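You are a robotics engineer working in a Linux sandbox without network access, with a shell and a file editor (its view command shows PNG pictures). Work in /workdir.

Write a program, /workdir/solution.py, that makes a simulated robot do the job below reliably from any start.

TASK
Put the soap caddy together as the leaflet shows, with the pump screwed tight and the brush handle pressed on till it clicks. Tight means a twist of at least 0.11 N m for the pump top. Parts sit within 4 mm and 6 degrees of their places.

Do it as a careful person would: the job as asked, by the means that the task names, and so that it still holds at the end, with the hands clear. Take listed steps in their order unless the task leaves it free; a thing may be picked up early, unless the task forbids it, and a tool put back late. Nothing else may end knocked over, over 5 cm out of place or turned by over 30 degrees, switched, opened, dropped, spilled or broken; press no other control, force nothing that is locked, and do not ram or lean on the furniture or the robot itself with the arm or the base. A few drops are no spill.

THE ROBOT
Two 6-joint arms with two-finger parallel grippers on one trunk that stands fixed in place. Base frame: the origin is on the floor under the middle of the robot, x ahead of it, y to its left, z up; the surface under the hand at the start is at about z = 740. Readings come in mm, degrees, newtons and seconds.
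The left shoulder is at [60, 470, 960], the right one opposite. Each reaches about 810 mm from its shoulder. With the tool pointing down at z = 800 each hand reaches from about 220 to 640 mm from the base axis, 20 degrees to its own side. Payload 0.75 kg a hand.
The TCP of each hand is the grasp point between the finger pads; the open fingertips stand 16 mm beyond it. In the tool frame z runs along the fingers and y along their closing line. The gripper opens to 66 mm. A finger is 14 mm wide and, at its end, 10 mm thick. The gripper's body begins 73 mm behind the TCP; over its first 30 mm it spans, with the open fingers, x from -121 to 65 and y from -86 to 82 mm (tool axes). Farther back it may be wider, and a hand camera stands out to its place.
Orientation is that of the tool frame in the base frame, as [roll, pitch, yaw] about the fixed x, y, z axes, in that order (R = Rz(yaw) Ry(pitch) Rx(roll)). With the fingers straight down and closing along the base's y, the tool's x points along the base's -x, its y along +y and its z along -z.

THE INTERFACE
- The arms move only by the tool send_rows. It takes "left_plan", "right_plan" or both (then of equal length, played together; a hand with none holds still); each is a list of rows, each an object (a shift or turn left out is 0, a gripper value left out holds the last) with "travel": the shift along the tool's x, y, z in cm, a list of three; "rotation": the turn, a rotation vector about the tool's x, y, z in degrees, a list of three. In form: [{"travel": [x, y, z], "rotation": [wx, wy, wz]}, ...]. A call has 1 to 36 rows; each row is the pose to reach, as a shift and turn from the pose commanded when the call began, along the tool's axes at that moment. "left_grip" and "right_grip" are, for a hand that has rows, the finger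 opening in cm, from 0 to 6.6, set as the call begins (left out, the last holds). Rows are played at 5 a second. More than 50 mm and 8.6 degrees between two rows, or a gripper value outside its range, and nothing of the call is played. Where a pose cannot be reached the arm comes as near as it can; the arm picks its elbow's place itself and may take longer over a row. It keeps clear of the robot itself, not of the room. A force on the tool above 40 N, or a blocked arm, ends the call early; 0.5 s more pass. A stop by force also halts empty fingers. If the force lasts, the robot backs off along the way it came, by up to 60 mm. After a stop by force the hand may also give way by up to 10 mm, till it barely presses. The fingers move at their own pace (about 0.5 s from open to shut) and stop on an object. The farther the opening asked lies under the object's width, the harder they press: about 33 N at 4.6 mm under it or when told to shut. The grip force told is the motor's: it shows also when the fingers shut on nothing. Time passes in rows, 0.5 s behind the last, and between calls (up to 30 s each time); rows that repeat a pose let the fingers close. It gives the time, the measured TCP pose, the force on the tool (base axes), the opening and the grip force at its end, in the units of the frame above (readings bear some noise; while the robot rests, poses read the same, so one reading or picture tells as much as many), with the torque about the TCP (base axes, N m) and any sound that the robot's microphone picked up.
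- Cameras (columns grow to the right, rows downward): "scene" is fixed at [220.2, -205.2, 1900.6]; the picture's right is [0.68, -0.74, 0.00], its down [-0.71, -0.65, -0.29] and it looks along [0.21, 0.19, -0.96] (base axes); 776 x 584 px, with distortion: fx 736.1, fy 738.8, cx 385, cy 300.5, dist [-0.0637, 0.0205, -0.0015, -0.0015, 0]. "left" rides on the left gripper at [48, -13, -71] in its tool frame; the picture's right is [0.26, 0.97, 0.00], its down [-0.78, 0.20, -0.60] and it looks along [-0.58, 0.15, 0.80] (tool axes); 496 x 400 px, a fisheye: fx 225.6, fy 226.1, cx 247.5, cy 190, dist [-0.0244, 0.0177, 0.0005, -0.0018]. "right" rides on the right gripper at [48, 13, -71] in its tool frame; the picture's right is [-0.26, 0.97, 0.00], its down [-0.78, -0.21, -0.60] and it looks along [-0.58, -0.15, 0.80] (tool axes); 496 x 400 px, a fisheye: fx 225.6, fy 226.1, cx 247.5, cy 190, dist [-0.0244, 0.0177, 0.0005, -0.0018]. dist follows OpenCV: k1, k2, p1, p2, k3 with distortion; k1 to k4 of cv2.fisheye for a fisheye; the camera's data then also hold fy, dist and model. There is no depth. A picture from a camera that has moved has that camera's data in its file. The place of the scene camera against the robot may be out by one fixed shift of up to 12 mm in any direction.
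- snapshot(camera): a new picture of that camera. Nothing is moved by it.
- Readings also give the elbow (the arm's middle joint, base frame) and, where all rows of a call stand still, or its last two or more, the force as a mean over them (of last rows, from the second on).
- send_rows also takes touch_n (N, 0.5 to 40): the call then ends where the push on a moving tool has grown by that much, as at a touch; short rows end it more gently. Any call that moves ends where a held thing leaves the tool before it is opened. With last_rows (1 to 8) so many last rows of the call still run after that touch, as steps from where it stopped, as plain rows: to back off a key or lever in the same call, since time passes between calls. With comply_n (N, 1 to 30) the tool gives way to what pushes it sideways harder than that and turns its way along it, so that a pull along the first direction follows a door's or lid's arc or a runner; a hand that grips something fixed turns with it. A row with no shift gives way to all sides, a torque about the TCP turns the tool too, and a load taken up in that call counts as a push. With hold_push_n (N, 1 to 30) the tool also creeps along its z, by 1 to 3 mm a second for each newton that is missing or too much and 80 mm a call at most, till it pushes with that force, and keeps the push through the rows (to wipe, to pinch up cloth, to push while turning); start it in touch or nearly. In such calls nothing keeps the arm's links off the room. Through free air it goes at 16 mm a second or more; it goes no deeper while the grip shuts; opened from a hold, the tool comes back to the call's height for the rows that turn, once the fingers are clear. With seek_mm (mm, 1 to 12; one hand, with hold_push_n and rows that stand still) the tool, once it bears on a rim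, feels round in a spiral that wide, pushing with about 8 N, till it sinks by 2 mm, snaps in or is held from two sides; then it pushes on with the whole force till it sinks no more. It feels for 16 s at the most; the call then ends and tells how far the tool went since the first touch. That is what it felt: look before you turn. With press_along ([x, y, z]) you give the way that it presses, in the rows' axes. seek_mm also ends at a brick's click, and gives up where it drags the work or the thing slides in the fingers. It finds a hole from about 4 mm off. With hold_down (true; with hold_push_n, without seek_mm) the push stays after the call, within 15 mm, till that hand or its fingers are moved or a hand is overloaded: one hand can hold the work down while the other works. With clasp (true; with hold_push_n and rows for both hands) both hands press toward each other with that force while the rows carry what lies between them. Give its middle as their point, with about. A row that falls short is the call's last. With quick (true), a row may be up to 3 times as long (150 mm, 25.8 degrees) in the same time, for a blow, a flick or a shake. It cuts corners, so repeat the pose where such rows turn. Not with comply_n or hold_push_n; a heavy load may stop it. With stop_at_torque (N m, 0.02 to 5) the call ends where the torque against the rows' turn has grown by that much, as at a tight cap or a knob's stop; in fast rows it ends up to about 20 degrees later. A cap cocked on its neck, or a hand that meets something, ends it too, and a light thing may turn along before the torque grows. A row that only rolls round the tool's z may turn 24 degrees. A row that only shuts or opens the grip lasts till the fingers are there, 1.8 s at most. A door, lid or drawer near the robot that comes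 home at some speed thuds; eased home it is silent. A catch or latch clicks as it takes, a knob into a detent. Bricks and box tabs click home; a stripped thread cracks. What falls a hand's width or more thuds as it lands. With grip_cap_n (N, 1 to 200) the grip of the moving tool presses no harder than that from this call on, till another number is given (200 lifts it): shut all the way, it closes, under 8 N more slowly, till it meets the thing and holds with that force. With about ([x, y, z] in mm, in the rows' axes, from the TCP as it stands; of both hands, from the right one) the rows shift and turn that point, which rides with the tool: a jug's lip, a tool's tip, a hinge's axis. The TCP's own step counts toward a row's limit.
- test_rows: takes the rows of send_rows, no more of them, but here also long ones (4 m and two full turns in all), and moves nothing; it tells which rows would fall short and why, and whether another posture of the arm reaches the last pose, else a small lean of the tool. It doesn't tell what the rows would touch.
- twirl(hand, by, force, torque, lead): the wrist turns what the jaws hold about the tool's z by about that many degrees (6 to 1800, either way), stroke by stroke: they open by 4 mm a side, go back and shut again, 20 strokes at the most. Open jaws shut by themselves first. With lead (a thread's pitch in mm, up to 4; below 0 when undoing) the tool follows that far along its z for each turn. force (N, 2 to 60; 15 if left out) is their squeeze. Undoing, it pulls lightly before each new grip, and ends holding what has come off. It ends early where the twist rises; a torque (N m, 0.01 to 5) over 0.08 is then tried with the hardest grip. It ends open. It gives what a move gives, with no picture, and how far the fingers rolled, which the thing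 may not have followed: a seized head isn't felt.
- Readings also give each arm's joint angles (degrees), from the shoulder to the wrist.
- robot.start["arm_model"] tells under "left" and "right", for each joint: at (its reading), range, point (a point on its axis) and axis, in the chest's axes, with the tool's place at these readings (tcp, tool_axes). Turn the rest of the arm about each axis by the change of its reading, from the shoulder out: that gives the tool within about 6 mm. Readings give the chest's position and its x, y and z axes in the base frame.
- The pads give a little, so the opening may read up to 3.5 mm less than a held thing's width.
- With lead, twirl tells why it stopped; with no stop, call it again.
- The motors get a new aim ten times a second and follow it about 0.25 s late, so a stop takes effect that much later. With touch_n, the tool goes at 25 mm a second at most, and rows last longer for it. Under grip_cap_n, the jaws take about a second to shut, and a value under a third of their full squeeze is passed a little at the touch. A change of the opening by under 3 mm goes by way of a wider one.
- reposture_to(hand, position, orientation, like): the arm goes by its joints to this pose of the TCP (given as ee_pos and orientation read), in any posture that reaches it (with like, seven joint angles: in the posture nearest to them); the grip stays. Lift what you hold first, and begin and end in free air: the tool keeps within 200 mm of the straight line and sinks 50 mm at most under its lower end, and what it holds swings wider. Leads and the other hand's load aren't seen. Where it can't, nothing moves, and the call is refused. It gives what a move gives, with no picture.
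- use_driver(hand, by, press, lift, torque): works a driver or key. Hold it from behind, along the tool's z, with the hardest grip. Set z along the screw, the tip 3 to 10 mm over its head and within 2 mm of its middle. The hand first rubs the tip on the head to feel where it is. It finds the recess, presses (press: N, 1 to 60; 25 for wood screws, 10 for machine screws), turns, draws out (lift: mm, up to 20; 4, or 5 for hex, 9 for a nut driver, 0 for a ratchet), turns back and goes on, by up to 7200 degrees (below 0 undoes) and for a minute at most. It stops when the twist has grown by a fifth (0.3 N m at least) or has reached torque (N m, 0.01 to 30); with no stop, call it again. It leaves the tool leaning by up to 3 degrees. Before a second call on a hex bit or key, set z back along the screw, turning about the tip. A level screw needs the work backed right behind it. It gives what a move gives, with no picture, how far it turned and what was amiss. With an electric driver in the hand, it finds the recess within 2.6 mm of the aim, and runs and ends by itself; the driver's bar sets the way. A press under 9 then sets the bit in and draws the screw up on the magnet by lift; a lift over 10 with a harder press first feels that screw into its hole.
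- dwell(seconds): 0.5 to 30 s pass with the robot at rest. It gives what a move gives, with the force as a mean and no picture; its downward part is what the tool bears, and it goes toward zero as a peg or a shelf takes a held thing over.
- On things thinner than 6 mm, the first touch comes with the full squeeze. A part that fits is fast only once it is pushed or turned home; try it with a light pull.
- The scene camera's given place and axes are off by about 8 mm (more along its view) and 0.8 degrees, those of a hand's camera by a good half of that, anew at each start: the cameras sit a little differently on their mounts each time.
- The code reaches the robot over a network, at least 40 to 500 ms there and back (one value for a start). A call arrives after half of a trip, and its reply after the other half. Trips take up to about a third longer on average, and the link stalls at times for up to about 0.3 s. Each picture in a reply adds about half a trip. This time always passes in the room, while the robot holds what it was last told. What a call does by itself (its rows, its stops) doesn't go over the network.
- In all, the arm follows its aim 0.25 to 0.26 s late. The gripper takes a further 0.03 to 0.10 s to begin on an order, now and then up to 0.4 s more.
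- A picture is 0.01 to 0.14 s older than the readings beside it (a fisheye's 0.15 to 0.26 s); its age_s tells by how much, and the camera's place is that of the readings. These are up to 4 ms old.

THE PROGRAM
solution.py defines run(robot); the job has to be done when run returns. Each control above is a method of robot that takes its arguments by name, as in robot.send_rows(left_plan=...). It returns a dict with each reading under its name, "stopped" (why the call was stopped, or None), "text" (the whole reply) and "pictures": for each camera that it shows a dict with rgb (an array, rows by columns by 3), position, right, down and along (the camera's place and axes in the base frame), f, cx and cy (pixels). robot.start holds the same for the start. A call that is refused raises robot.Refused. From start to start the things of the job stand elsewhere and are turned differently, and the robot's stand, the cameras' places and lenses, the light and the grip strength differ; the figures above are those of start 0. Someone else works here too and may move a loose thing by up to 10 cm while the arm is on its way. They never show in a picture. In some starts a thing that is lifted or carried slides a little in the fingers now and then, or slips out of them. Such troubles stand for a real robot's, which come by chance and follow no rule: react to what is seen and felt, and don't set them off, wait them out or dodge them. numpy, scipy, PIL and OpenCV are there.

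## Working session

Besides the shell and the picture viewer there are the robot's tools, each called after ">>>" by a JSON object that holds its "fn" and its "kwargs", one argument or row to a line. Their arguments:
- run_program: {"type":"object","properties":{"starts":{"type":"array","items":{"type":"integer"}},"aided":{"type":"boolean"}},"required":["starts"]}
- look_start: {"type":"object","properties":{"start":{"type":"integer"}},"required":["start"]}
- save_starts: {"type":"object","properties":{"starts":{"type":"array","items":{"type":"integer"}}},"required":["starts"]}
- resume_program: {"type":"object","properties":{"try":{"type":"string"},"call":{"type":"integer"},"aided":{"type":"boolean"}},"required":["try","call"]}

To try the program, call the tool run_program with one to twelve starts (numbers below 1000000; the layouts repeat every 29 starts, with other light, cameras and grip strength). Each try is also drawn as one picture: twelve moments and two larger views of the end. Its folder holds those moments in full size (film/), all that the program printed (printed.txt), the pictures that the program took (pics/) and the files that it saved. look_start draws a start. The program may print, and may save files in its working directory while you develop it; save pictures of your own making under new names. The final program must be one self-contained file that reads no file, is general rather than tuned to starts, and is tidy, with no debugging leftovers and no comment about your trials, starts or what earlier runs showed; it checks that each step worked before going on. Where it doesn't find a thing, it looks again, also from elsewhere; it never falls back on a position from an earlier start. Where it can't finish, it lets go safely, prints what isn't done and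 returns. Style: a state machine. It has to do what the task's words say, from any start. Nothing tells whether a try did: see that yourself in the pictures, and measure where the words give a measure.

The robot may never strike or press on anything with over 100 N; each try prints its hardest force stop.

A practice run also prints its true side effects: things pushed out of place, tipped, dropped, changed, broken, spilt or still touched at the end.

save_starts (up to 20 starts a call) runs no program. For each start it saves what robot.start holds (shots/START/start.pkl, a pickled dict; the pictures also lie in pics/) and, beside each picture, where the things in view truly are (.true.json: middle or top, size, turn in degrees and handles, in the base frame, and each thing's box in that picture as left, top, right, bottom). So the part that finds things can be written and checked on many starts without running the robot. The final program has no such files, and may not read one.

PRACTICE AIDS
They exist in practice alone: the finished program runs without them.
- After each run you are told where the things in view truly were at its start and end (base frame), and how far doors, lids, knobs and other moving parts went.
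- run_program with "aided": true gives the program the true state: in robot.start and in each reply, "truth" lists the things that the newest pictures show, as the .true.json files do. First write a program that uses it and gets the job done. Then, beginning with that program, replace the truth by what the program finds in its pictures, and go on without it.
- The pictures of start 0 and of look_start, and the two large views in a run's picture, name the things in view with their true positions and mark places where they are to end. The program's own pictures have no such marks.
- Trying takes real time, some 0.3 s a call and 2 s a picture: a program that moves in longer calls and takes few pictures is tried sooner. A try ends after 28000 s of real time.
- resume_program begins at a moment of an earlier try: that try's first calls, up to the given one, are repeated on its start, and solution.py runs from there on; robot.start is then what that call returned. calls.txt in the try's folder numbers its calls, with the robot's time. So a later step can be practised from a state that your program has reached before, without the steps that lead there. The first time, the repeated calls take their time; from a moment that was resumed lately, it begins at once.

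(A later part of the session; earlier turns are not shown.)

```bash
cd /workdir; cat dv.py; cat devlib.py
```

```text
import sys,pickle,json,time
sys.path.insert(0,'/workdir/src')
from b_shape import *
np.set_printoptions(precision=2,suppress=True,linewidth=200)
NAME={'bamboo grid':'grid','brush handle':'handle','brush head':'head','caddy frame':'frame','cloth rail':'rail','drip dish':'dish','parts stand':'stand','pump top':'pump','soap bottle':'bottle','bamboo partition':'partition'}
def campose(p): return pose(p['position'],Rotation.from_matrix(np.array([p['right'],p['down'],p['along']]).T).as_matrix())
def things(s):
    seen={}
    for c in ['scene','left','right']:
        for t in json.load(open(f'/workdir/shots/{s}/pics/000_{c}.true.json'))['things']:
            if t['name'] in NAME and 'size' in t: seen[(t['name'],tuple(t['centre']))]=t
    return list(seen.values())
def start(s): return pickle.load(open(f'/workdir/shots/{s}/start.pkl','rb'))
from h_job import *
def read_q(r,h):
    q=np.array(r[h+'_joint angles'])[[0,1,3,4,5,6]]*JOINT_SIGN[h]
    p=inverse(h,pose(r[h+'_ee_pos'],Rotation.from_euler('xyz',r[h+'_orientation'],degrees=True).as_matrix()),q)
    return p if p is not None and np.abs(p-q).max()<.5 else q
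def feed(w,r):
    for h in HANDS: w.read(h,read_q(r,h),r[h+'_gripper_width'])
def overlay(w,view,names,f=2,crop=None):
    im=cv2.resize(view.cam['rgb'][...,::-1],None,fx=f,fy=f,interpolation=cv2.INTER_CUBIC)
    for n in names:
        e=w.edges(view,n,w.x,3)
        if not e.count: continue
        ok=e.support(np.zeros(6),.6).max(-1)>.25
        for u,m,k in zip((e.uv+.5)*f-.5,e.normal,ok):
            t=np.array([m[1],-m[0]])*1.5; cv2.line(im,tuple(np.round((u-t)*16).astype(int)),tuple(np.round((u+t)*16).astype(int)),(255,255,0) if k else (255,0,255),1,cv2.LINE_AA,4)
    if crop is not None: im=im[int(crop[1]*f):int(crop[3]*f),int(crop[0]*f):int(crop[2]*f)]
    return im
def tile(ims,nc,out='v/a.png'):
    H=max(i.shape[0] for i in ims); W=max(i.shape[1] for i in ims)
    ims=[cv2.copyMakeBorder(i,0,H-i.shape[0],0,W-i.shape[1],cv2.BORDER_CONSTANT) for i in ims]
    while len(ims)%nc: ims.append(ims[0]*0)
    cv2.imwrite('/workdir/'+out,np.vstack([np.hstack(ims[i:i+nc]) for i in range(0,len(ims),nc)]))
def load(run): return pickle.load(open(f'/workdir/runs/{run}/log.pkl','rb'))
Plan=Leg
def rp(r,h): return pose(r[h+'_ee_pos'],Rotation.from_euler('xyz',r[h+'_orientation'],degrees=True).as_matrix())
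SPOTS=[np.array([x,y]) for x in(330,510,690) for y in(-340,-170,0,170,340)]
def truth_err(w,truth):
    o={}
    for t in truth or []:
        n=NAME.get(t['name'])
        if n=='partition' and 'size' in t:
            c=[m for m in('partition 1','partition 2') if m in w.base]
            if c: n=min(c,key=lambda m:norm(apply(w.where(m),SHAPES[m].middle)-t['centre']))
        if n in w.base and 'size' in t: o[n]=apply(w.where(n),SHAPES[n].middle)-t['centre']
    return o
import io
class _U(pickle.Unpickler):
    def persistent_load(s,n):
        if n.startswith('view:'): v=View.__new__(View); v.__dict__=_U(open(n[5:],'rb')).load(); return v
        return globals().get(n)
def undump(b):
    o=_U(io.BytesIO(b)).load()
    for w in (o,getattr(o[0],'world',None) if isinstance(o,tuple) else None):
        if isinstance(w,World) and not hasattr(w,'lost'): w.lost=[]
    return o
def ck(run,n):
    import glob
    f=sorted(glob.glob(f'/workdir/runs/{run}/ck/{n}*'))[-1]
    return undump(open(f,'rb').read())[0]
def picfile(run,L,n):
    import glob
    ns=[e['n'] for e in L if e['name']=='snapshot']; k=ns.index(n)-len(ns)
    return [f for f in sorted(glob.glob(f'/workdir/runs/{run}/pics/*.png')) if '/000_' not in f][k]
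def viewof(run,L,n,when='after'):
    e=[e for e in L if e['n']==n][0]; c=e['k']['camera']; cam=dict(e['r']['pictures'][c]); cam['rgb']=cv2.imread(picfile(run,L,n))[...,::-1].copy()
    w=undump(e[when]); return w,w.view(c,cam)

# ======== development harness
import pickle as _pickle, time as _time, os as _os, io as _io, json as _json, traceback as _tb
np.set_printoptions(precision=1,suppress=True,linewidth=200)
_NAME={'bamboo grid':'grid','brush handle':'handle','brush head':'head','caddy frame':'frame','cloth rail':'rail','drip dish':'dish','parts stand':'stand','pump top':'pump','soap bottle':'bottle','bamboo partition':'partition'}
class _P(_pickle.Pickler):
    def persistent_id(s,o):
        if isinstance(o,type) and globals().get(o.__name__) is o and o.__name__!='Rotation': return o.__name__
        if isinstance(o,Recorder): return '_robot'
        if isinstance(o,View): return 'view:'+_keep(o)
class _U(_pickle.Unpickler):
    def persistent_load(s,n):
        if n.startswith('view:'): v=View.__new__(View); v.__dict__=_undump(open(n[5:],'rb').read()); return v
        return globals().get(n)
def _keep(v):
    if not hasattr(v,'file'): v.file=_os.path.abspath('first_view.pkl'); open(v.file,'wb').write(_dump(v.__dict__))
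    return v.file
def _dump(o): f=_io.BytesIO(); _P(f).dump(o); return f.getvalue()
def _undump(b): return _U(_io.BytesIO(b)).load()
def _light(r):
    r=dict(r); r['pictures']={c:{k:v for k,v in p.items() if k!='rgb'} for c,p in r.get('pictures',{}).items()}; return r
class Recorder:
    def __init__(s,robot):
        s._r=robot; s.start=robot.start; s.Refused=robot.Refused; s.log=[]; s.n=0; s.truth={}; s.spent={}
    def __getattr__(s,name):
        f=getattr(s._r,name)
        def g(**k):
            s.n+=1
            t=_time.time()
            try: r=f(**k); s.spent[name]=s.spent.get(name,0)+_time.time()-t
            except s.Refused as e:
                s.log.append(dict(n=s.n,name=name,k=k,r=None,err=str(e))); raise
            s.log.append(dict(n=s.n,name=name,k=k,r=_light(r)))
            if name=='snapshot': s.rgb=r['pictures'][k['camera']]['rgb']
            return r
        return g
def _hook(job):
    look=World.look; W=job.world
    def l(self,view,first=()):
        before=_dump(self); t=_time.time(); seen=look(self,view,first); e=next(e for e in _robot.log[::-1] if e['name']=='snapshot' and e['k']['camera']==view.camera)
        e.update(before=before,after=_dump(self),first=first,notes=self.notes)
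        _say(f'   look {e["n"]} {view.camera} {_time.time()-t:.1f}s '+' '.join(n.replace('partition ','p') for n in self.notes)); return seen
    World.look=l
def _say(*a):
    with open('trace.txt','a') as f: __builtins_print(*a,file=f)
import builtins as _b
__builtins_print=_b.print
def print(*a):
    _say(*a)
    if not str(a[0]).startswith(' '): __builtins_print(*a)
def run(robot):
    global _robot
    _robot=Recorder(robot); cfg=_json.load(open('/workdir/dev.json')); t0=_time.time(); _os.makedirs('ck',exist_ok=True)
    if cfg.get('resume'):
        job,state,_robot.n=_undump(open(cfg['resume'],'rb').read()); state=cfg.get('state') or state; job.rig.take(robot.start); job.planner.home={h:job.planner.parking(h) for h in HANDS}; job.world.lost=cfg.get('lost',job.world.lost)
    else: job,state=Job(_robot),cfg.get('state','survey')
    job.todo=cfg.get('todo',job.todo)
    if cfg.get('skip'): job.todo=[n for n in job.todo if n not in cfg['skip']]
    _hook(job)
    def wrap(name):
        f=getattr(Job,name)
        def g(self):
            self.rig.reading=_light(self.rig.reading); self.planner.note=self.world.last=None
            open(f'ck/{_robot.n:03d}_{name}.pkl','wb').write(_dump((self,name,_robot.n)))
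            _say(f'{_robot.n} {name} {self.name} t={self.rig.reading["time_s"]:.0f} real={_time.time()-t0:.0f}'+(f' {self.leg.hand} cost {self.leg.cost:.1f} z {self.leg.grip.tool[:3,2]} at {self.leg.grip.tool[:3,3]} w {self.leg.grip.width} to {self.leg.place.holder} {bool(self.leg.then)}' if name=='approach' else ''))
            if [name,self.todo[0] if self.todo else None]==cfg.get('until'): return None
            return f(self)
        g.__name__=name; setattr(Job,name,g)
    for n in STATES: wrap(n)
    try: job.run(globals()[state](job) if state.startswith('exp') else getattr(job,state))
    except Exception: __builtins_print(_tb.format_exc()[-300:]); _say(_tb.format_exc())
    finally: job.rig.reading=_light(job.rig.reading); job.planner.note=job.world.last=None; open(f'ck/{_robot.n:03d}_zend.pkl','wb').write(_dump((job,'choose',_robot.n))); _pickle.dump(dict(start=_light(robot.start),log=_robot.log),open('log.pkl','wb')); __builtins_print('calls',_robot.n,'real',round(_time.time()-t0),{k:round(v) for k,v in _robot.spent.items()},_time.strftime('%X'),'MB',__import__('resource').getrusage(0).ru_maxrss//1024,'cpu',round(_time.process_time()))
STATES=[n for n,f in vars(Job).items() if callable(f) and f.__code__.co_argcount==1 and f.__code__.co_firstlineno>=Job.survey.__code__.co_firstlineno and n not in('first_roll','take_collar','askew')]
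```

```bash
cd /workdir; cat src/h_job.py
```

```text
from g_arm import *
# ---------------------------------------------------------------- the job

TABLE_SPOTS = [np.array([x, y]) for x in (330, 510, 690) for y in (-340, -170, 0, 170, 340)]
LEAFLET_SPOTS = [np.array([x, y]) for x in (700, 820) for y in (-160, -40, 80, 200)]
OVERVIEWS = ((400, 190, 960, -35, 0), (420, 90, 930, 25, -20), (400, 170, 920, -90, 15))  # x, y, z, yaw, lean
COLLAR_GRIP, OVER_NOZZLE, PITCH, PUMP_HOME = 76.0, 47.0, 3.0, 41.0
SCREW_PUSH, TIGHT_READING, DRAG_PUSH = 21.0, 0.15, 8.0
STEP, MOST_LAG = 14.0, 7.0
MOST_TROUBLES, MOST_LEGS, MOST_STROKES = 30, 12, 20


class Stuck(Exception):
    """No way is left to go on with the job."""


class Job:
    """The state machine. Each state is a method that gives the next state, or None at the end.

    survey, calibrate: find the parts and the errors of the arms
    choose:            take up the next step of the leaflet once the last one is seen to be done
    approach, grip, lift, carry, watch, insert, release, check: move one part (drag and put_back are side ways)
    wind, stroke, face: screw the pump tight
    recover, seek:     get the hands free after trouble and find what was lost
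    inspect, finish:   look the caddy over, clear the hands and tell what isn't done
    """

    def __init__(self, robot):
        self.rig = Rig(robot)
        self.world, self.planner = self.rig.world, self.rig.planner
        self.todo, self.unfastened = list(PLACES), {"pump", "handle"}
        self.failed, self.legs = [], dict.fromkeys(SHAPES, 0)
        self.name = self.leg = self.origin = self.first_sight = None
        self.troubles = self.clicks = self.strokes = self.tight_strokes = self.inspections = 0

    def run(self, state):
        while state:
            try:
                state = state()
            except Stuck as reason:
                print(f"Giving up: {reason}")
                state = self.finish
            except Exception as trouble:
                print(f"In {state.__name__}: {trouble}"[:160])
                print("  " + __import__("traceback").format_exc()) if not isinstance(trouble, Trouble) else None  # DEV
                self.troubles += 1
                state = self.recover if self.troubles < MOST_TROUBLES else None if state == self.finish else self.finish

    # -- helpers

    @property
    def hand(self):
        return self.leg.hand

    def grip_pose(self):
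        """Where the tool is to grip the part."""
        return self.world.where(self.name) @ self.leg.grip.tool

    def held_grip(self):
        """The grip as it has turned out."""
        return self.leg.grip._replace(tool=inv(self.world.where(self.name)) @ self.world.where(self.hand))

    def goal(self):
        """Where the part is to end; a round one may stay turned as it is."""
        goal = self.planner.goal(self.leg.place)
        if self.leg.place.turns == ROUND:
            return goal @ pose(R=rot_z(heading(goal[:3, :3].T @ self.world.where(self.name)[:3, 0])))
        return goal

    def over(self, goal, height):
        """The tool's pose that holds the part so high over a goal."""
        return shifted(goal, height * UP) @ self.held_grip().tool

    def height(self):
        """How high the part is over its goal."""
        return between(self.goal(), self.world.where(self.name))[2]

    def has_slid(self):
        return norm(between(self.leg.grip.tool, self.held_grip().tool)) > 7

    def clicked(self):
        return self.name == "handle" and self.leg.place.holder and self.rig.clicks > self.clicks

    def look_at_load(self, hand):
        """Looks how a part hangs in the fingers. A pump that rises from the thread brings the bottle along."""
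        world, views = self.world, self.rig.views(hand)
        if world.held(hand) == "pump" and norm(self.planner.miss("pump")[:2]) < 40:
            poses = [world.where("pump") @ pose(turns * PITCH * UP) @ inv(PLACES["pump"].seat) for turns in (0, 2.5)]
            if world.adopt(views, "bottle", poses, hand, [2, 1.5, 3, 2, 2, 2], FAIR_FIT):
                world.put("pump", world.where("pump"), "bottle", [1, 1, 1, 1, 1, 5])
        self.rig.observe(views, world.held(hand))

    def sense(self, *names):
        """Looks at the part, and at what takes it if that is named."""
        return self.rig.look((self.hand, other(self.hand))[:2 if self.leg.place.holder else 1], *filter(None, names), self.name)

    def jolt(self):
        """Allows for what takes the part having shifted in its own guides."""
        holder = self.leg.place.holder
        if holder in PLACES and holder in self.world.base:
            self.world.loosen(holder, np.array([1, 1, 0.1, 0.3, 0.3, 0.3]) * PLACES[holder].play / 4)

    def lower(self, top, bottom):
        """Lowers the part step by step, and stops if it lags behind."""
        for height in np.linspace(top, bottom, 1 + int(np.ceil((top - bottom) / STEP)))[1:]:
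            self.rig.line(self.hand, self.over(self.goal(), height), 4, touching=True)
            print("  lowered", round(height, 1), self.planner.miss(self.name))  # DEV
            if self.height() > max(height + MOST_LAG, 4):
                raise Trouble(f"the {self.name} catches")

    def take_stock(self):
        """Lists the steps that aren't done, as far as is known."""
        seated = [name for name in PLACES if self.world.root(name) not in HANDS and name in self.world.known() and self.planner.seated(name)]
        for name in seated:
            if self.world.holder[name] != PLACES[name].holder:
                self.planner.settle(name)
        self.todo = [name for name in PLACES if name not in seated or name in self.unfastened]

    def review(self, scene):
        """Follows the things on the table that the scene camera doesn't see in their places any more."""
        world = self.world
        for name in world.known():
            if world.holder[name] is None and name != "leaflet" and world.shows(scene, name):
                share = world.fit(scene, name)[0]
                print("   review", name, round(share, 2)) if share < 0.7 else None  # DEV
                if share < GOOD_FIT and world.find(scene, name, [apply(world.where(name), SHAPES[name].middle)[:2]], 130, 0.8):
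                    print(f"The {name} has moved.")

    def overviews(self):
        """Takes pictures of the table with each hand's camera from a few sides, one at a time."""
        for hand, side in zip(HANDS, (1, -1)):
            for x, y, z, yaw, lean in OVERVIEWS:
                self.rig.park(other(hand))
                self.rig.travel(hand, inverse(hand, pose((x, side * y, z), rot_z(side * yaw) @ rot_y(lean) @ DOWN)))
                yield from self.rig.views(hand)
        self.rig.park(*HANDS)

    def look_closely(self, name, M, scene, shun):
        """Searches for a part around a pose with the hands' cameras. Gives whether it was found."""
        views = self.rig.look_around(name, M, shun)
        self.rig.observe(views)
        return self.world.search_around([scene] + views, name, M)

    def plan(self):
        """The next leg for the part, or for one that lies on it."""
        world, planner, name = self.world, self.planner, self.name
        toll = 3 + 2 * self.legs[name]
        if world.holder[name] in HANDS:
            moves = Moves(planner, name, self.failed)
            return (moves.best(toll) if name == self.todo[0] else moves.detour()) or moves.aside()
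        above = [(SHAPES[name], shifted(world.where(name), 10 * UP))]
        for n in self.todo[1:]:
            if world.holder[n] is None and world.where(n)[2, 3] > world.where(name)[2, 3] + 4 \
                    and clearance(above, [(SHAPES[n], world.where(n))], 3) < 3:
                self.name = n
                return Moves(planner, n, self.failed).detour()
        leg = Moves(planner, name, self.failed).best(toll)
        if name == PARTITIONS[0] and all(world.holder[n] == "stand" for n in PARTITIONS):
            world.swap(*PARTITIONS)
            swapped = Moves(planner, name, self.failed).best(toll)
            if swapped and (not leg or swapped.cost < leg.cost):
                return swapped
            world.swap(*PARTITIONS)
        return leg

    # -- states: finding the parts

    def survey(self):
        rig, world = self.rig, self.world
        for hand in HANDS:
            rig.play(hand, eased([world.joints(hand), self.planner.home[hand]], hand, 30), **{f"{hand}_grip": WIDE / 10})
        scene, = rig.views("scene")
        world.find(scene, "leaflet", LEAFLET_SPOTS, 75, 0.8)
        for name in RESTS:
            if name not in ("leaflet", *PARTITIONS) and not world.find(scene, name, TABLE_SPOTS, 95, 0.72):
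                world.lost.append(name)
        self.first_sight = scene, world.parts()
        corners = np.vstack([self.planner.area * 0.2 + 0.8 * self.planner.area.mean(0)]
                            + [apply(M, shape.corners)[:, :2] for shape, M in world.parts(["leaflet"])])
        self.planner.area = np.array([corners.min(0), corners.max(0)])
        return self.calibrate

    def calibrate(self):
        """Shows each hand's camera the table, which tells how its arm's readings are off."""
        mounted = dict.fromkeys(HANDS, False)
        for view in self.overviews():
            mounted[view.camera] = mounted[view.camera] or self.world.find_fingers(view)
            self.rig.observe([view])
        return self.choose

    def seek(self):
        """Searches for a lost part with the scene camera, then with the hands' cameras, and looks closely at the likeliest spots."""
        rig, world = self.rig, self.world
        self.name = name = world.lost[0]
        rig.park(*HANDS)
        scene, = views = rig.views("scene")
        self.review(scene)
        last, shun = [], []

        def confirmed(guesses):
            return any(self.look_closely(name, M, scene, shun) for M in distinct(name, guesses, 4))

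        if name in world.base:
            scene.discount(*self.first_sight)
            last = [world.where(name)]
        if confirmed(world.sighted(scene, name, TABLE_SPOTS) + (world.hunt(views, name, *WORKSPACE, 5)[:2] + last if last else [])):
            return self.choose
        for view in self.overviews():
            rig.observe([view])
            views.append(view)
            if confirmed(world.sighted(view, name, TABLE_SPOTS)):
                return self.choose
        if confirmed(world.hunt(views, name, *WORKSPACE, 5)[:3] + last):
            return self.choose
        raise Stuck(f"the {name} isn't to be found")

    # -- states: moving a part

    def choose(self):
        world, planner = self.world, self.planner
        if world.lost:
            return self.seek
        self.take_stock()
        if not self.todo:
            return self.inspect
        held = world.held("left") or world.held("right")
        self.name, self.leg = held or self.todo[0], None
        if self.name == "pump" and not held and planner.seated("pump"):
            return self.wind
        if self.name == "frame" and world.riders("frame"):
            raise Stuck("the frame has shifted with parts in it")
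        if not held:
            self.review(*self.rig.views("scene"))
        for planner.bench_berth in BENCH_BERTHS:
            self.leg = self.plan()
            if self.leg:
                break
        self.legs[self.name] += 1
        if not self.leg or self.legs[self.name] > MOST_LEGS:
            raise Stuck(f"no way is left to move the {self.name}")
        return self.carry if held else self.approach

    def approach(self):
        """Brings the hand before the part, looking at it from above, from the standoff and from close by."""
        rig, world, name, hand, grip = self.rig, self.world, self.name, self.hand, self.leg.grip
        planned = world.where(name)
        world.loosen(name, [1.5, 1.5, 0.3, 0.3, 0.3, 1])
        rig.park(other(hand))
        for distance, height in ((STANDOFF, 60), (STANDOFF, 0), (sunk(name, grip) + 8, 0)):
            M = backed(self.grip_pose(), distance)
            q = inverse(hand, M)
            if height:
                q = None if q is None or world.holder[name] in HANDS else self.planner.raised(hand, q, height)
                if q is None or clearance(arm_things(hand, q, WIDE)[:3], self.planner.obstacles(), 10) < 10:
                    continue
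                rig.travel(hand, q, WIDE)
            elif distance == STANDOFF:
                rig.travel(hand, q, grip.opening)
            else:
                rig.line(hand, M)
            rig.look([hand], name)
            if unlike(name, planned, world.where(name)) > 15:
                print(f"The {name} has moved.")
                return self.choose
        return self.grip

    def grip(self):
        """Closes the fingers on the part; a hand that held it out lets go."""
        rig, world, name, hand, grip = self.rig, self.world, self.name, self.hand, self.leg.grip
        M, holder = self.grip_pose(), world.holder[name]
        rig.arrive(hand, backed(M, sunk(name, grip) + 4), FINGERTIP, M[:3, 2], 1.0)
        over_table = apply(M, finger_shape(grip.opening).corners)[:, 2].min() - TABLE
        rig.line(hand, shifted(M, -(over_table + 1.5) * UP) if over_table < 3 else M, 6, touching=True)
        if grip.width == 0:
            return self.drag
        width = rig.fingers(hand, 0)
        print("  width", width, "of", grip.width, between(M, world.where(hand)))  # DEV
        if not max(EMPTY, grip.width - 5) < width < grip.width + 3:
            raise Trouble(f"the fingers missed the {name}")
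        off = apply(inv(M), apply(world.where(hand), FINGERTIP))[1] * M[:3, 1]
        self.origin, self.clicks = shifted(world.where(name), off), rig.clicks
        world.put(name, self.origin, hand, [1.5, 0.7, 1.5, 1.5, 2, 1.5])
        rig.friction[hand].drift(0.15)
        if holder in HANDS:
            rig.withdraw(holder, world.opening[holder] + 13)
            self.origin = None
        elif holder == "stand":
            world.loosen(holder, [2, 2, 0.3, 0.3, 0.3, 2])
        return self.lift

    def drag(self):
        """Slides the part over the table under the fingertips."""
        rig, world, name, hand = self.rig, self.world, self.name, self.hand
        start, end = world.where(hand), self.over(self.leg.place.seat, 0)
        rig.press(hand, shifted(start, -UP), DRAG_PUSH, FINGERTIP)
        rig.line(hand, end, 6, touching=True, pushes=DRAG_PUSH)
        world.put(name, self.leg.place.seat, None, [15, 15, 0.2, 0.2, 0.2, 8])
        rig.withdraw(hand, self.leg.grip.opening)
        return self.check

    def lift(self):
        """Lifts the part clear and looks how it hangs in the fingers."""
        rig, world, name, hand = self.rig, self.world, self.name, self.hand
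        if self.origin is not None:
            rig.line(hand, shifted(world.where(hand), self.planner.rise(name) * UP), 8)
        self.look_at_load(hand)
        if world.held(hand) != name:
            return self.choose
        grip = self.held_grip()
< truncated lines 310-317 >
        self.leg = self.leg._replace(place=Place(None, self.origin))
        return self.release

    def carry(self):
        rig, place, hand = self.rig, self.leg.place, self.hand
        q = inverse(hand, self.over(self.planner.goal(place), 0 if self.leg.then else place.entry + HOVER))
        rig.travel(hand, q if q is None or self.leg.then else self.planner.raised(hand, q, 25))
        self.world.loosen(self.name, [2, 0.3, 3, 1.5, 2, 0.5])
        if self.leg.then:
            rig.look([hand], self.name)
            self.leg = self.leg.then
            return self.approach
        return self.watch if place.holder else self.insert

    def watch(self):
        """The free hand takes a place from which it sees the part go in."""
        world, place, hand, watcher = self.world, self.leg.place, self.hand, other(self.hand)
        goal = self.planner.goal(place)
        poses = [self.over(goal, h) for h in (*place.gates, 0, place.entry + HOVER)] + [backed(self.over(goal, 0), STANDOFF)]
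        postures = [q for q in (inverse(hand, M) for M in poses) if q is not None] + [world.joints(hand)]
        keep_off = [thing for q in postures for thing in arm_things(hand, q, self.leg.grip.opening)[:3]]
        keep_off.append((SHAPES[self.name], world.where(self.name)))
        subjects = [(SHAPES[self.name], shifted(goal, (place.gates[-1] + 4) * UP)), (SHAPES[place.holder], world.where(place.holder))]
        shun = []
        for _ in range(3):
            q = self.planner.viewpoint(watcher, subjects, goal[:3, 3] + place.entry * UP, keep_off, shun)
            if q is None or self.planner.route(watcher, q, WIDE):
                break
            shun.append(q)
        self.rig.travel(watcher, self.planner.home[watcher] if q is None or len(shun) == 3 else q, WIDE)
        return self.insert

    def insert(self):
        """Lines the part up over each of its guides in turn and lowers it through them."""
        rig, name, hand, place = self.rig, self.name, self.hand, self.leg.place
        self.sense(place.holder)
        if self.has_slid():
            return self.choose
        rig.travel(hand, inverse(hand, self.over(self.planner.goal(place), place.entry + HOVER - 4)))
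        for gate, below in zip(place.gates, (*(g + 5 for g in place.gates[1:]), 0)):
            foot = apply(inv(self.held_grip().tool), (place.entry - gate) * UP)
            rig.arrive(hand, self.over(self.goal(), gate + 5), foot, -UP, 1.5, 1)
            if name not in self.sense():
                raise Trouble(f"the {name} isn't to be seen")
            if self.has_slid():
                raise Trouble(f"the {name} has slid in the fingers")
            print("  hover", self.planner.miss(name), np.sqrt(np.diag(self.world.doubt(name, (0, 0, 0), place.holder))))  # DEV
            rig.arrive(hand, self.over(self.goal(), gate + 3), foot, -UP, 0.6, 4)
            print("  settled", self.planner.miss(name))  # DEV
            self.lower(gate, max(gate - STEP, -4))
            if gate - STEP > below:
                self.lower(gate - STEP, below)
        if not place.gates:
            rig.line(hand, self.over(self.goal(), 0), 6, touching=True)
        return self.press

    def press(self):
        """Presses the part home; the handle has to click."""
        rig, world, name, hand, place = self.rig, self.world, self.name, self.hand, self.leg.place
        for push in (place.push, place.push + 7):
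            rig.press(hand, shifted(world.where(hand), -UP), push, inv(self.held_grip().tool)[:3, 3])
            if place.holder is None:
                return self.release
            if self.clicked():
                return self.centre
            world.loosen(name, [0.5, 0.3, 0.5, 0.5, 1, 0.5])
            self.jolt()
            rig.look((hand, other(hand)))
            print("  pressed", self.planner.miss(name), rig.reading[hand + "_wrist_force"], rig.clicks)  # DEV
            if name != "handle" and self.planner.seated(name):
                return self.release
        raise Trouble(f"the {name} doesn't go home")

    def centre(self):
        """Sets the brush, which is one piece now, in the middle of its cell."""
        rig, world, hand = self.rig, self.world, self.hand
        self.unfastened.discard("handle")
        world.loosen("handle", [0.7, 0.3, 0.7, 0.7, 1.5, 0.5])
        for tries in range(3):
            rig.relax(hand)
            rig.look((hand, other(hand)))
            brush = world.where("handle") @ inv(PLACES["handle"].seat)
            world.put("head", brush, "frame", [1, 1, 1, 1, 1, 1])
            off = (self.planner.goal(PLACES["head"]) - brush)[:3, 3] * [1, 1, 0]
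            print("  centre", off, self.planner.miss("head"))  # DEV
            if norm(off) < 1.3 or tries == 2:
                break
            end = shifted(world.where(hand), off)
            rig.arrive(hand, shifted(end, 2 * UP), FINGERTIP, -UP, 0.8)
            rig.line(hand, end, 3, touching=True)
        self.planner.settle("head")
        return self.release

    def release(self):
        self.rig.relax(self.hand)
        self.world.put(self.name, self.world.where(self.name), self.leg.place.holder, [1, 1, 0.7, 1, 1, 1])
        if self.name == "grid" and self.planner.seated("grid"):
            self.planner.settle("grid")
        self.rig.withdraw(self.hand, self.leg.grip.opening)
        return self.check

    def check(self):
        """Looks how the part has come to rest."""
        self.jolt()
        self.sense()
        print("  placed", self.name, self.planner.miss(self.name))  # DEV
        if self.planner.seated(self.name):
            self.planner.settle(self.name)
        if self.name == "pump":
            self.tight_strokes = 0
        return self.choose

    # -- states: screwing the pump on

    def over_collar(self, hand, height, roll):
        """The posture with the tool so high over where it grips the pump's collar, and the wrist at that roll.

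        The tool leans if that spares the arm: freely high up, and down there only if it has to.
        """
        tips = apply(self.world.where("pump"), (COLLAR_GRIP + height) * UP - FINGERTIP)
        axis = unit(np.cross(tips - SHOULDER[hand], UP))
        postures = {lean: inverse(hand, pose(tips, from_vector(lean * axis) @ DOWN) @ pose(-FINGERTIP)) for lean in np.arange(5 + height / 6)}
        q = postures[min(postures, key=lambda lean: (strain(postures[lean]) + lean * (0.2 if height else 2), -lean))]
        return None if q is None else np.r_[q[:5], roll]

    def first_roll(self):
        """The roll that has the nozzle between the fingers, with the wrist wound back."""
        tool = forward(self.hand, self.over_collar(self.hand, 0, 0))
        return np.clip(heading(tool[:3, :3].T @ self.world.where("pump")[:3, 1]) % 180 - 180, -155, -25)

    def askew(self):
        """The turn, in the way that tightens, and the shift that would set the bottle and its pump right."""
        goal = self.planner.goal(PLACES["bottle"])
        turn = (heading(self.world.where("pump")[:3, 0]) - heading(goal[:3, 0]) + 20) % 360 - 20
        return turn, (goal - self.world.where("bottle"))[:3, 3] * [1, 1, 0]

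    def along_pump(self, heights, roll, pace, **options):
        """Takes the tool through those heights over the collar."""
        way = [self.over_collar(self.hand, height, roll) for height in heights]
        if any(q is None for q in way):
            raise Trouble(f"the {self.hand} arm doesn't reach the pump")
        self.rig.play(self.hand, eased([self.world.joints(self.hand)] + way, self.hand, pace), **options)
        M = forward(self.hand, way[-1])
        if abs(self.world.where(self.hand)[2, 3] - M[2, 3]) > 9:
            raise Trouble(f"the {self.hand} hand catches on the pump")
        return M

    def take_collar(self):
        rig, hand = self.rig, self.hand
        M = self.along_pump((OVER_NOZZLE, OVER_NOZZLE / 2, 0), self.first_roll(), 34, **{f"{hand}_grip": self.leg.grip.opening / 10})
        rig.arrive(hand, M, np.zeros(3), -UP, 2.0)
        if abs(rig.fingers(hand, 0) - self.leg.grip.width) > 4:
            raise Trouble("the fingers missed the pump's collar")

    def leave_collar(self, turned, sunk):
        rig, world, hand = self.rig, self.world, self.hand
        pump = inv(world.where("bottle")) @ world.where("pump")
        on_thread = pose((pump[2, 3] - sunk) * UP, rot_z(heading(pump[:3, 0]) - turned))
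        world.put("pump", world.where("bottle") @ on_thread, "bottle", [0.3, 0.3, 1.5, 0.5, 0.5, 6])
        world.loosen("bottle", [1.3, 1.3, 0.1, 0.1, 0.1, 0.1])
        rig.relax(hand)
        rig.fingers(hand, self.leg.grip.opening)
        self.along_pump((OVER_NOZZLE / 2, OVER_NOZZLE), world.joints(hand)[5], 12)
        rig.look([hand], "pump")

    def wind(self):
        """Brings the nearer hand over the pump."""
        hand = min(HANDS, key=lambda hand: norm(SHOULDER[hand] - self.world.where("pump")[:3, 3]))
        if self.over_collar(hand, 0, 0) is None:
            raise Stuck("no hand gets over the pump")
        self.leg = Leg(0, hand, Grip(I4, 29.0, 48.0, 0), PLACES["pump"])
        self.rig.park(other(hand))
        self.rig.travel(hand, self.over_collar(hand, OVER_NOZZLE, self.first_roll()), WIDE)
        self.rig.look([hand], "pump")
        return self.stroke if self.tight_strokes < 2 else self.face

    def stroke(self):
        """Half a turn of the pump. The hand bears down, so that the bottle stands still till the thread is tight."""
        rig, world, hand = self.rig, self.world, self.hand
        self.strokes += 1
        if self.strokes > MOST_STROKES:
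            raise Stuck("the pump doesn't get tight")
        self.take_collar()
        start, twists = world.joints(hand), []
        down = (rig.posture(hand, shifted(world.where(hand), -PITCH / 2 * UP)) - start) * [1, 1, 1, 1, 1, 0]
        for rows in np.array_split(np.linspace(0, 1, 24), 3):
            rig.play(hand, start + rows[:, None] * (down + [0, 0, 0, 0, 0, 180]), True, SCREW_PUSH * np.minimum(0.4 + 10 * rows, 1), np.zeros(3))
            twists.append(rig.reading[f"{hand}_moment"][2])
        stiff = np.mean(twists[1:]) > TIGHT_READING
        self.leave_collar(180, 0 if stiff else PITCH / 2)
        height = between(world.where("bottle"), world.where("pump"))[2]
        print("  twists", twists, rig.reading[hand + "_wrist_force"], between(world.where("bottle"), world.where("pump")))  # DEV
        if height < PUMP_HOME:
            self.tight_strokes += 1 if stiff else 0.4
        return self.stroke if self.tight_strokes < 2 else self.face

    def face(self):
        """Turns the bottle by its pump till the nozzle points to the front, and sets it in the middle of its cell."""
        rig, world, hand = self.rig, self.world, self.hand
        for tries in range(6):
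            turn, off = self.askew()
            print("  face", turn, off)  # DEV
            if abs(turn) < 3 and norm(off) < 1.4 + 0.4 * tries:
                break
            self.take_collar()
            turn = min(turn, 160 - world.joints(hand)[5])
            end = rig.posture(hand, shifted(world.where(hand), off))
            rig.play(hand, eased([world.joints(hand), end + [0, 0, 0, 0, 0, turn]], hand, 34), True)
            world.put("bottle", shifted(world.where("bottle"), off), "frame", [1, 1, 0.3, 0.3, 0.3, 1])
            self.leave_collar(turn, 0)
        self.unfastened.discard("pump")
        return self.choose

    # -- states: trouble and the end

    def let_go(self, hand):
        """Sets down what a hand holds: on a free spot if there is a way to one, else where it is."""
        rig, world, name = self.rig, self.world, self.world.held(hand)
        leg = Moves(self.planner, name, []).aside()
        try:
            if leg:
                rig.travel(hand, inverse(hand, shifted(leg.place.seat, RISE * UP) @ leg.grip.tool))
            drop = next((d for d in range(250) if clearance([(SHAPES[name], shifted(world.where(name), -d * UP))], self.planner.obstacles(), 1) < 1), 0)
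            rig.line(hand, shifted(world.where(hand), -(drop + 1) * UP), 6, touching=True)
        finally:
            world.lose(name)
            rig.withdraw(hand, world.opening[hand] + 13)

    def recover(self):
        """Gets the hands clear of whatever they met; a part that has left the fingers is lost."""
        rig, world = self.rig, self.world
        rig.take(rig.robot.dwell(seconds=1))
        if self.leg:
            self.failed.append(self.leg)
            self.jolt()
        for hand in HANDS:
            name = world.held(hand)
            if name and not rig.gripping(hand):
                world.lose(name)
                rig.withdraw(hand, self.leg.grip.opening if self.leg else WIDE, 40)
            elif name in world.lost:
                self.let_go(hand)
            elif name and self.leg and self.clicked():
                return self.centre if "handle" in self.unfastened else self.release
            elif name == "pump" and self.leg and self.leg.place.holder and self.planner.seated(name):
                return self.release
            elif name:
                self.rise_clear(hand, name)
            elif self.leg and hand == self.hand and not rig.parked(hand):
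                rig.withdraw(hand, max(self.leg.grip.opening, world.opening[hand]), 40)
        return self.choose

    def rise_clear(self, hand, name):
        """Lifts a held part out of what it touches, and looks at it."""
        rig, world = self.rig, self.world
        if clearance([(SHAPES[name], world.where(name))], self.planner.obstacles(), 8) < 8:
            rig.line(hand, forward(hand, self.planner.raised(hand, world.joints(hand), self.planner.rise(name))), 6, touching=True)
        world.loosen(name, [2, 0.5, 2, 1.5, 3, 1.5])
        self.look_at_load(hand)

    def inspect(self):
        """Looks the caddy over; what isn't in its place is done again."""
        rig, world = self.rig, self.world
        self.inspections += 1
        shown = [name for name in PLACES if name not in ("grid", "head")]
        for name in shown:
            world.loosen(name, [0.7, 0.7, 0.3, 0.5, 0.5, 0.5])
        rig.observe(rig.look_around("bottle", world.where("bottle"), []), *shown)
        turn, off = self.askew()
        if abs(turn) > 5 or norm(off) > 3.5:
            self.unfastened.add("pump")
        self.take_stock()
        print("  inspect", turn, off, {n: self.planner.miss(n) for n in PLACES})  # DEV
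        return self.choose if self.todo and self.inspections < 3 else self.finish

    def finish(self):
        for hand in HANDS:
            try:
                if self.world.held(hand):
                    self.let_go(hand)
                self.rig.park(hand)
            except Trouble as trouble:
                print(f"In finish: {trouble}")
        print(f"Not done: {', '.join(self.todo)}." if self.todo else "The soap caddy is together.")


def run(robot):
    job = Job(robot)
    job.run(job.survey)
```

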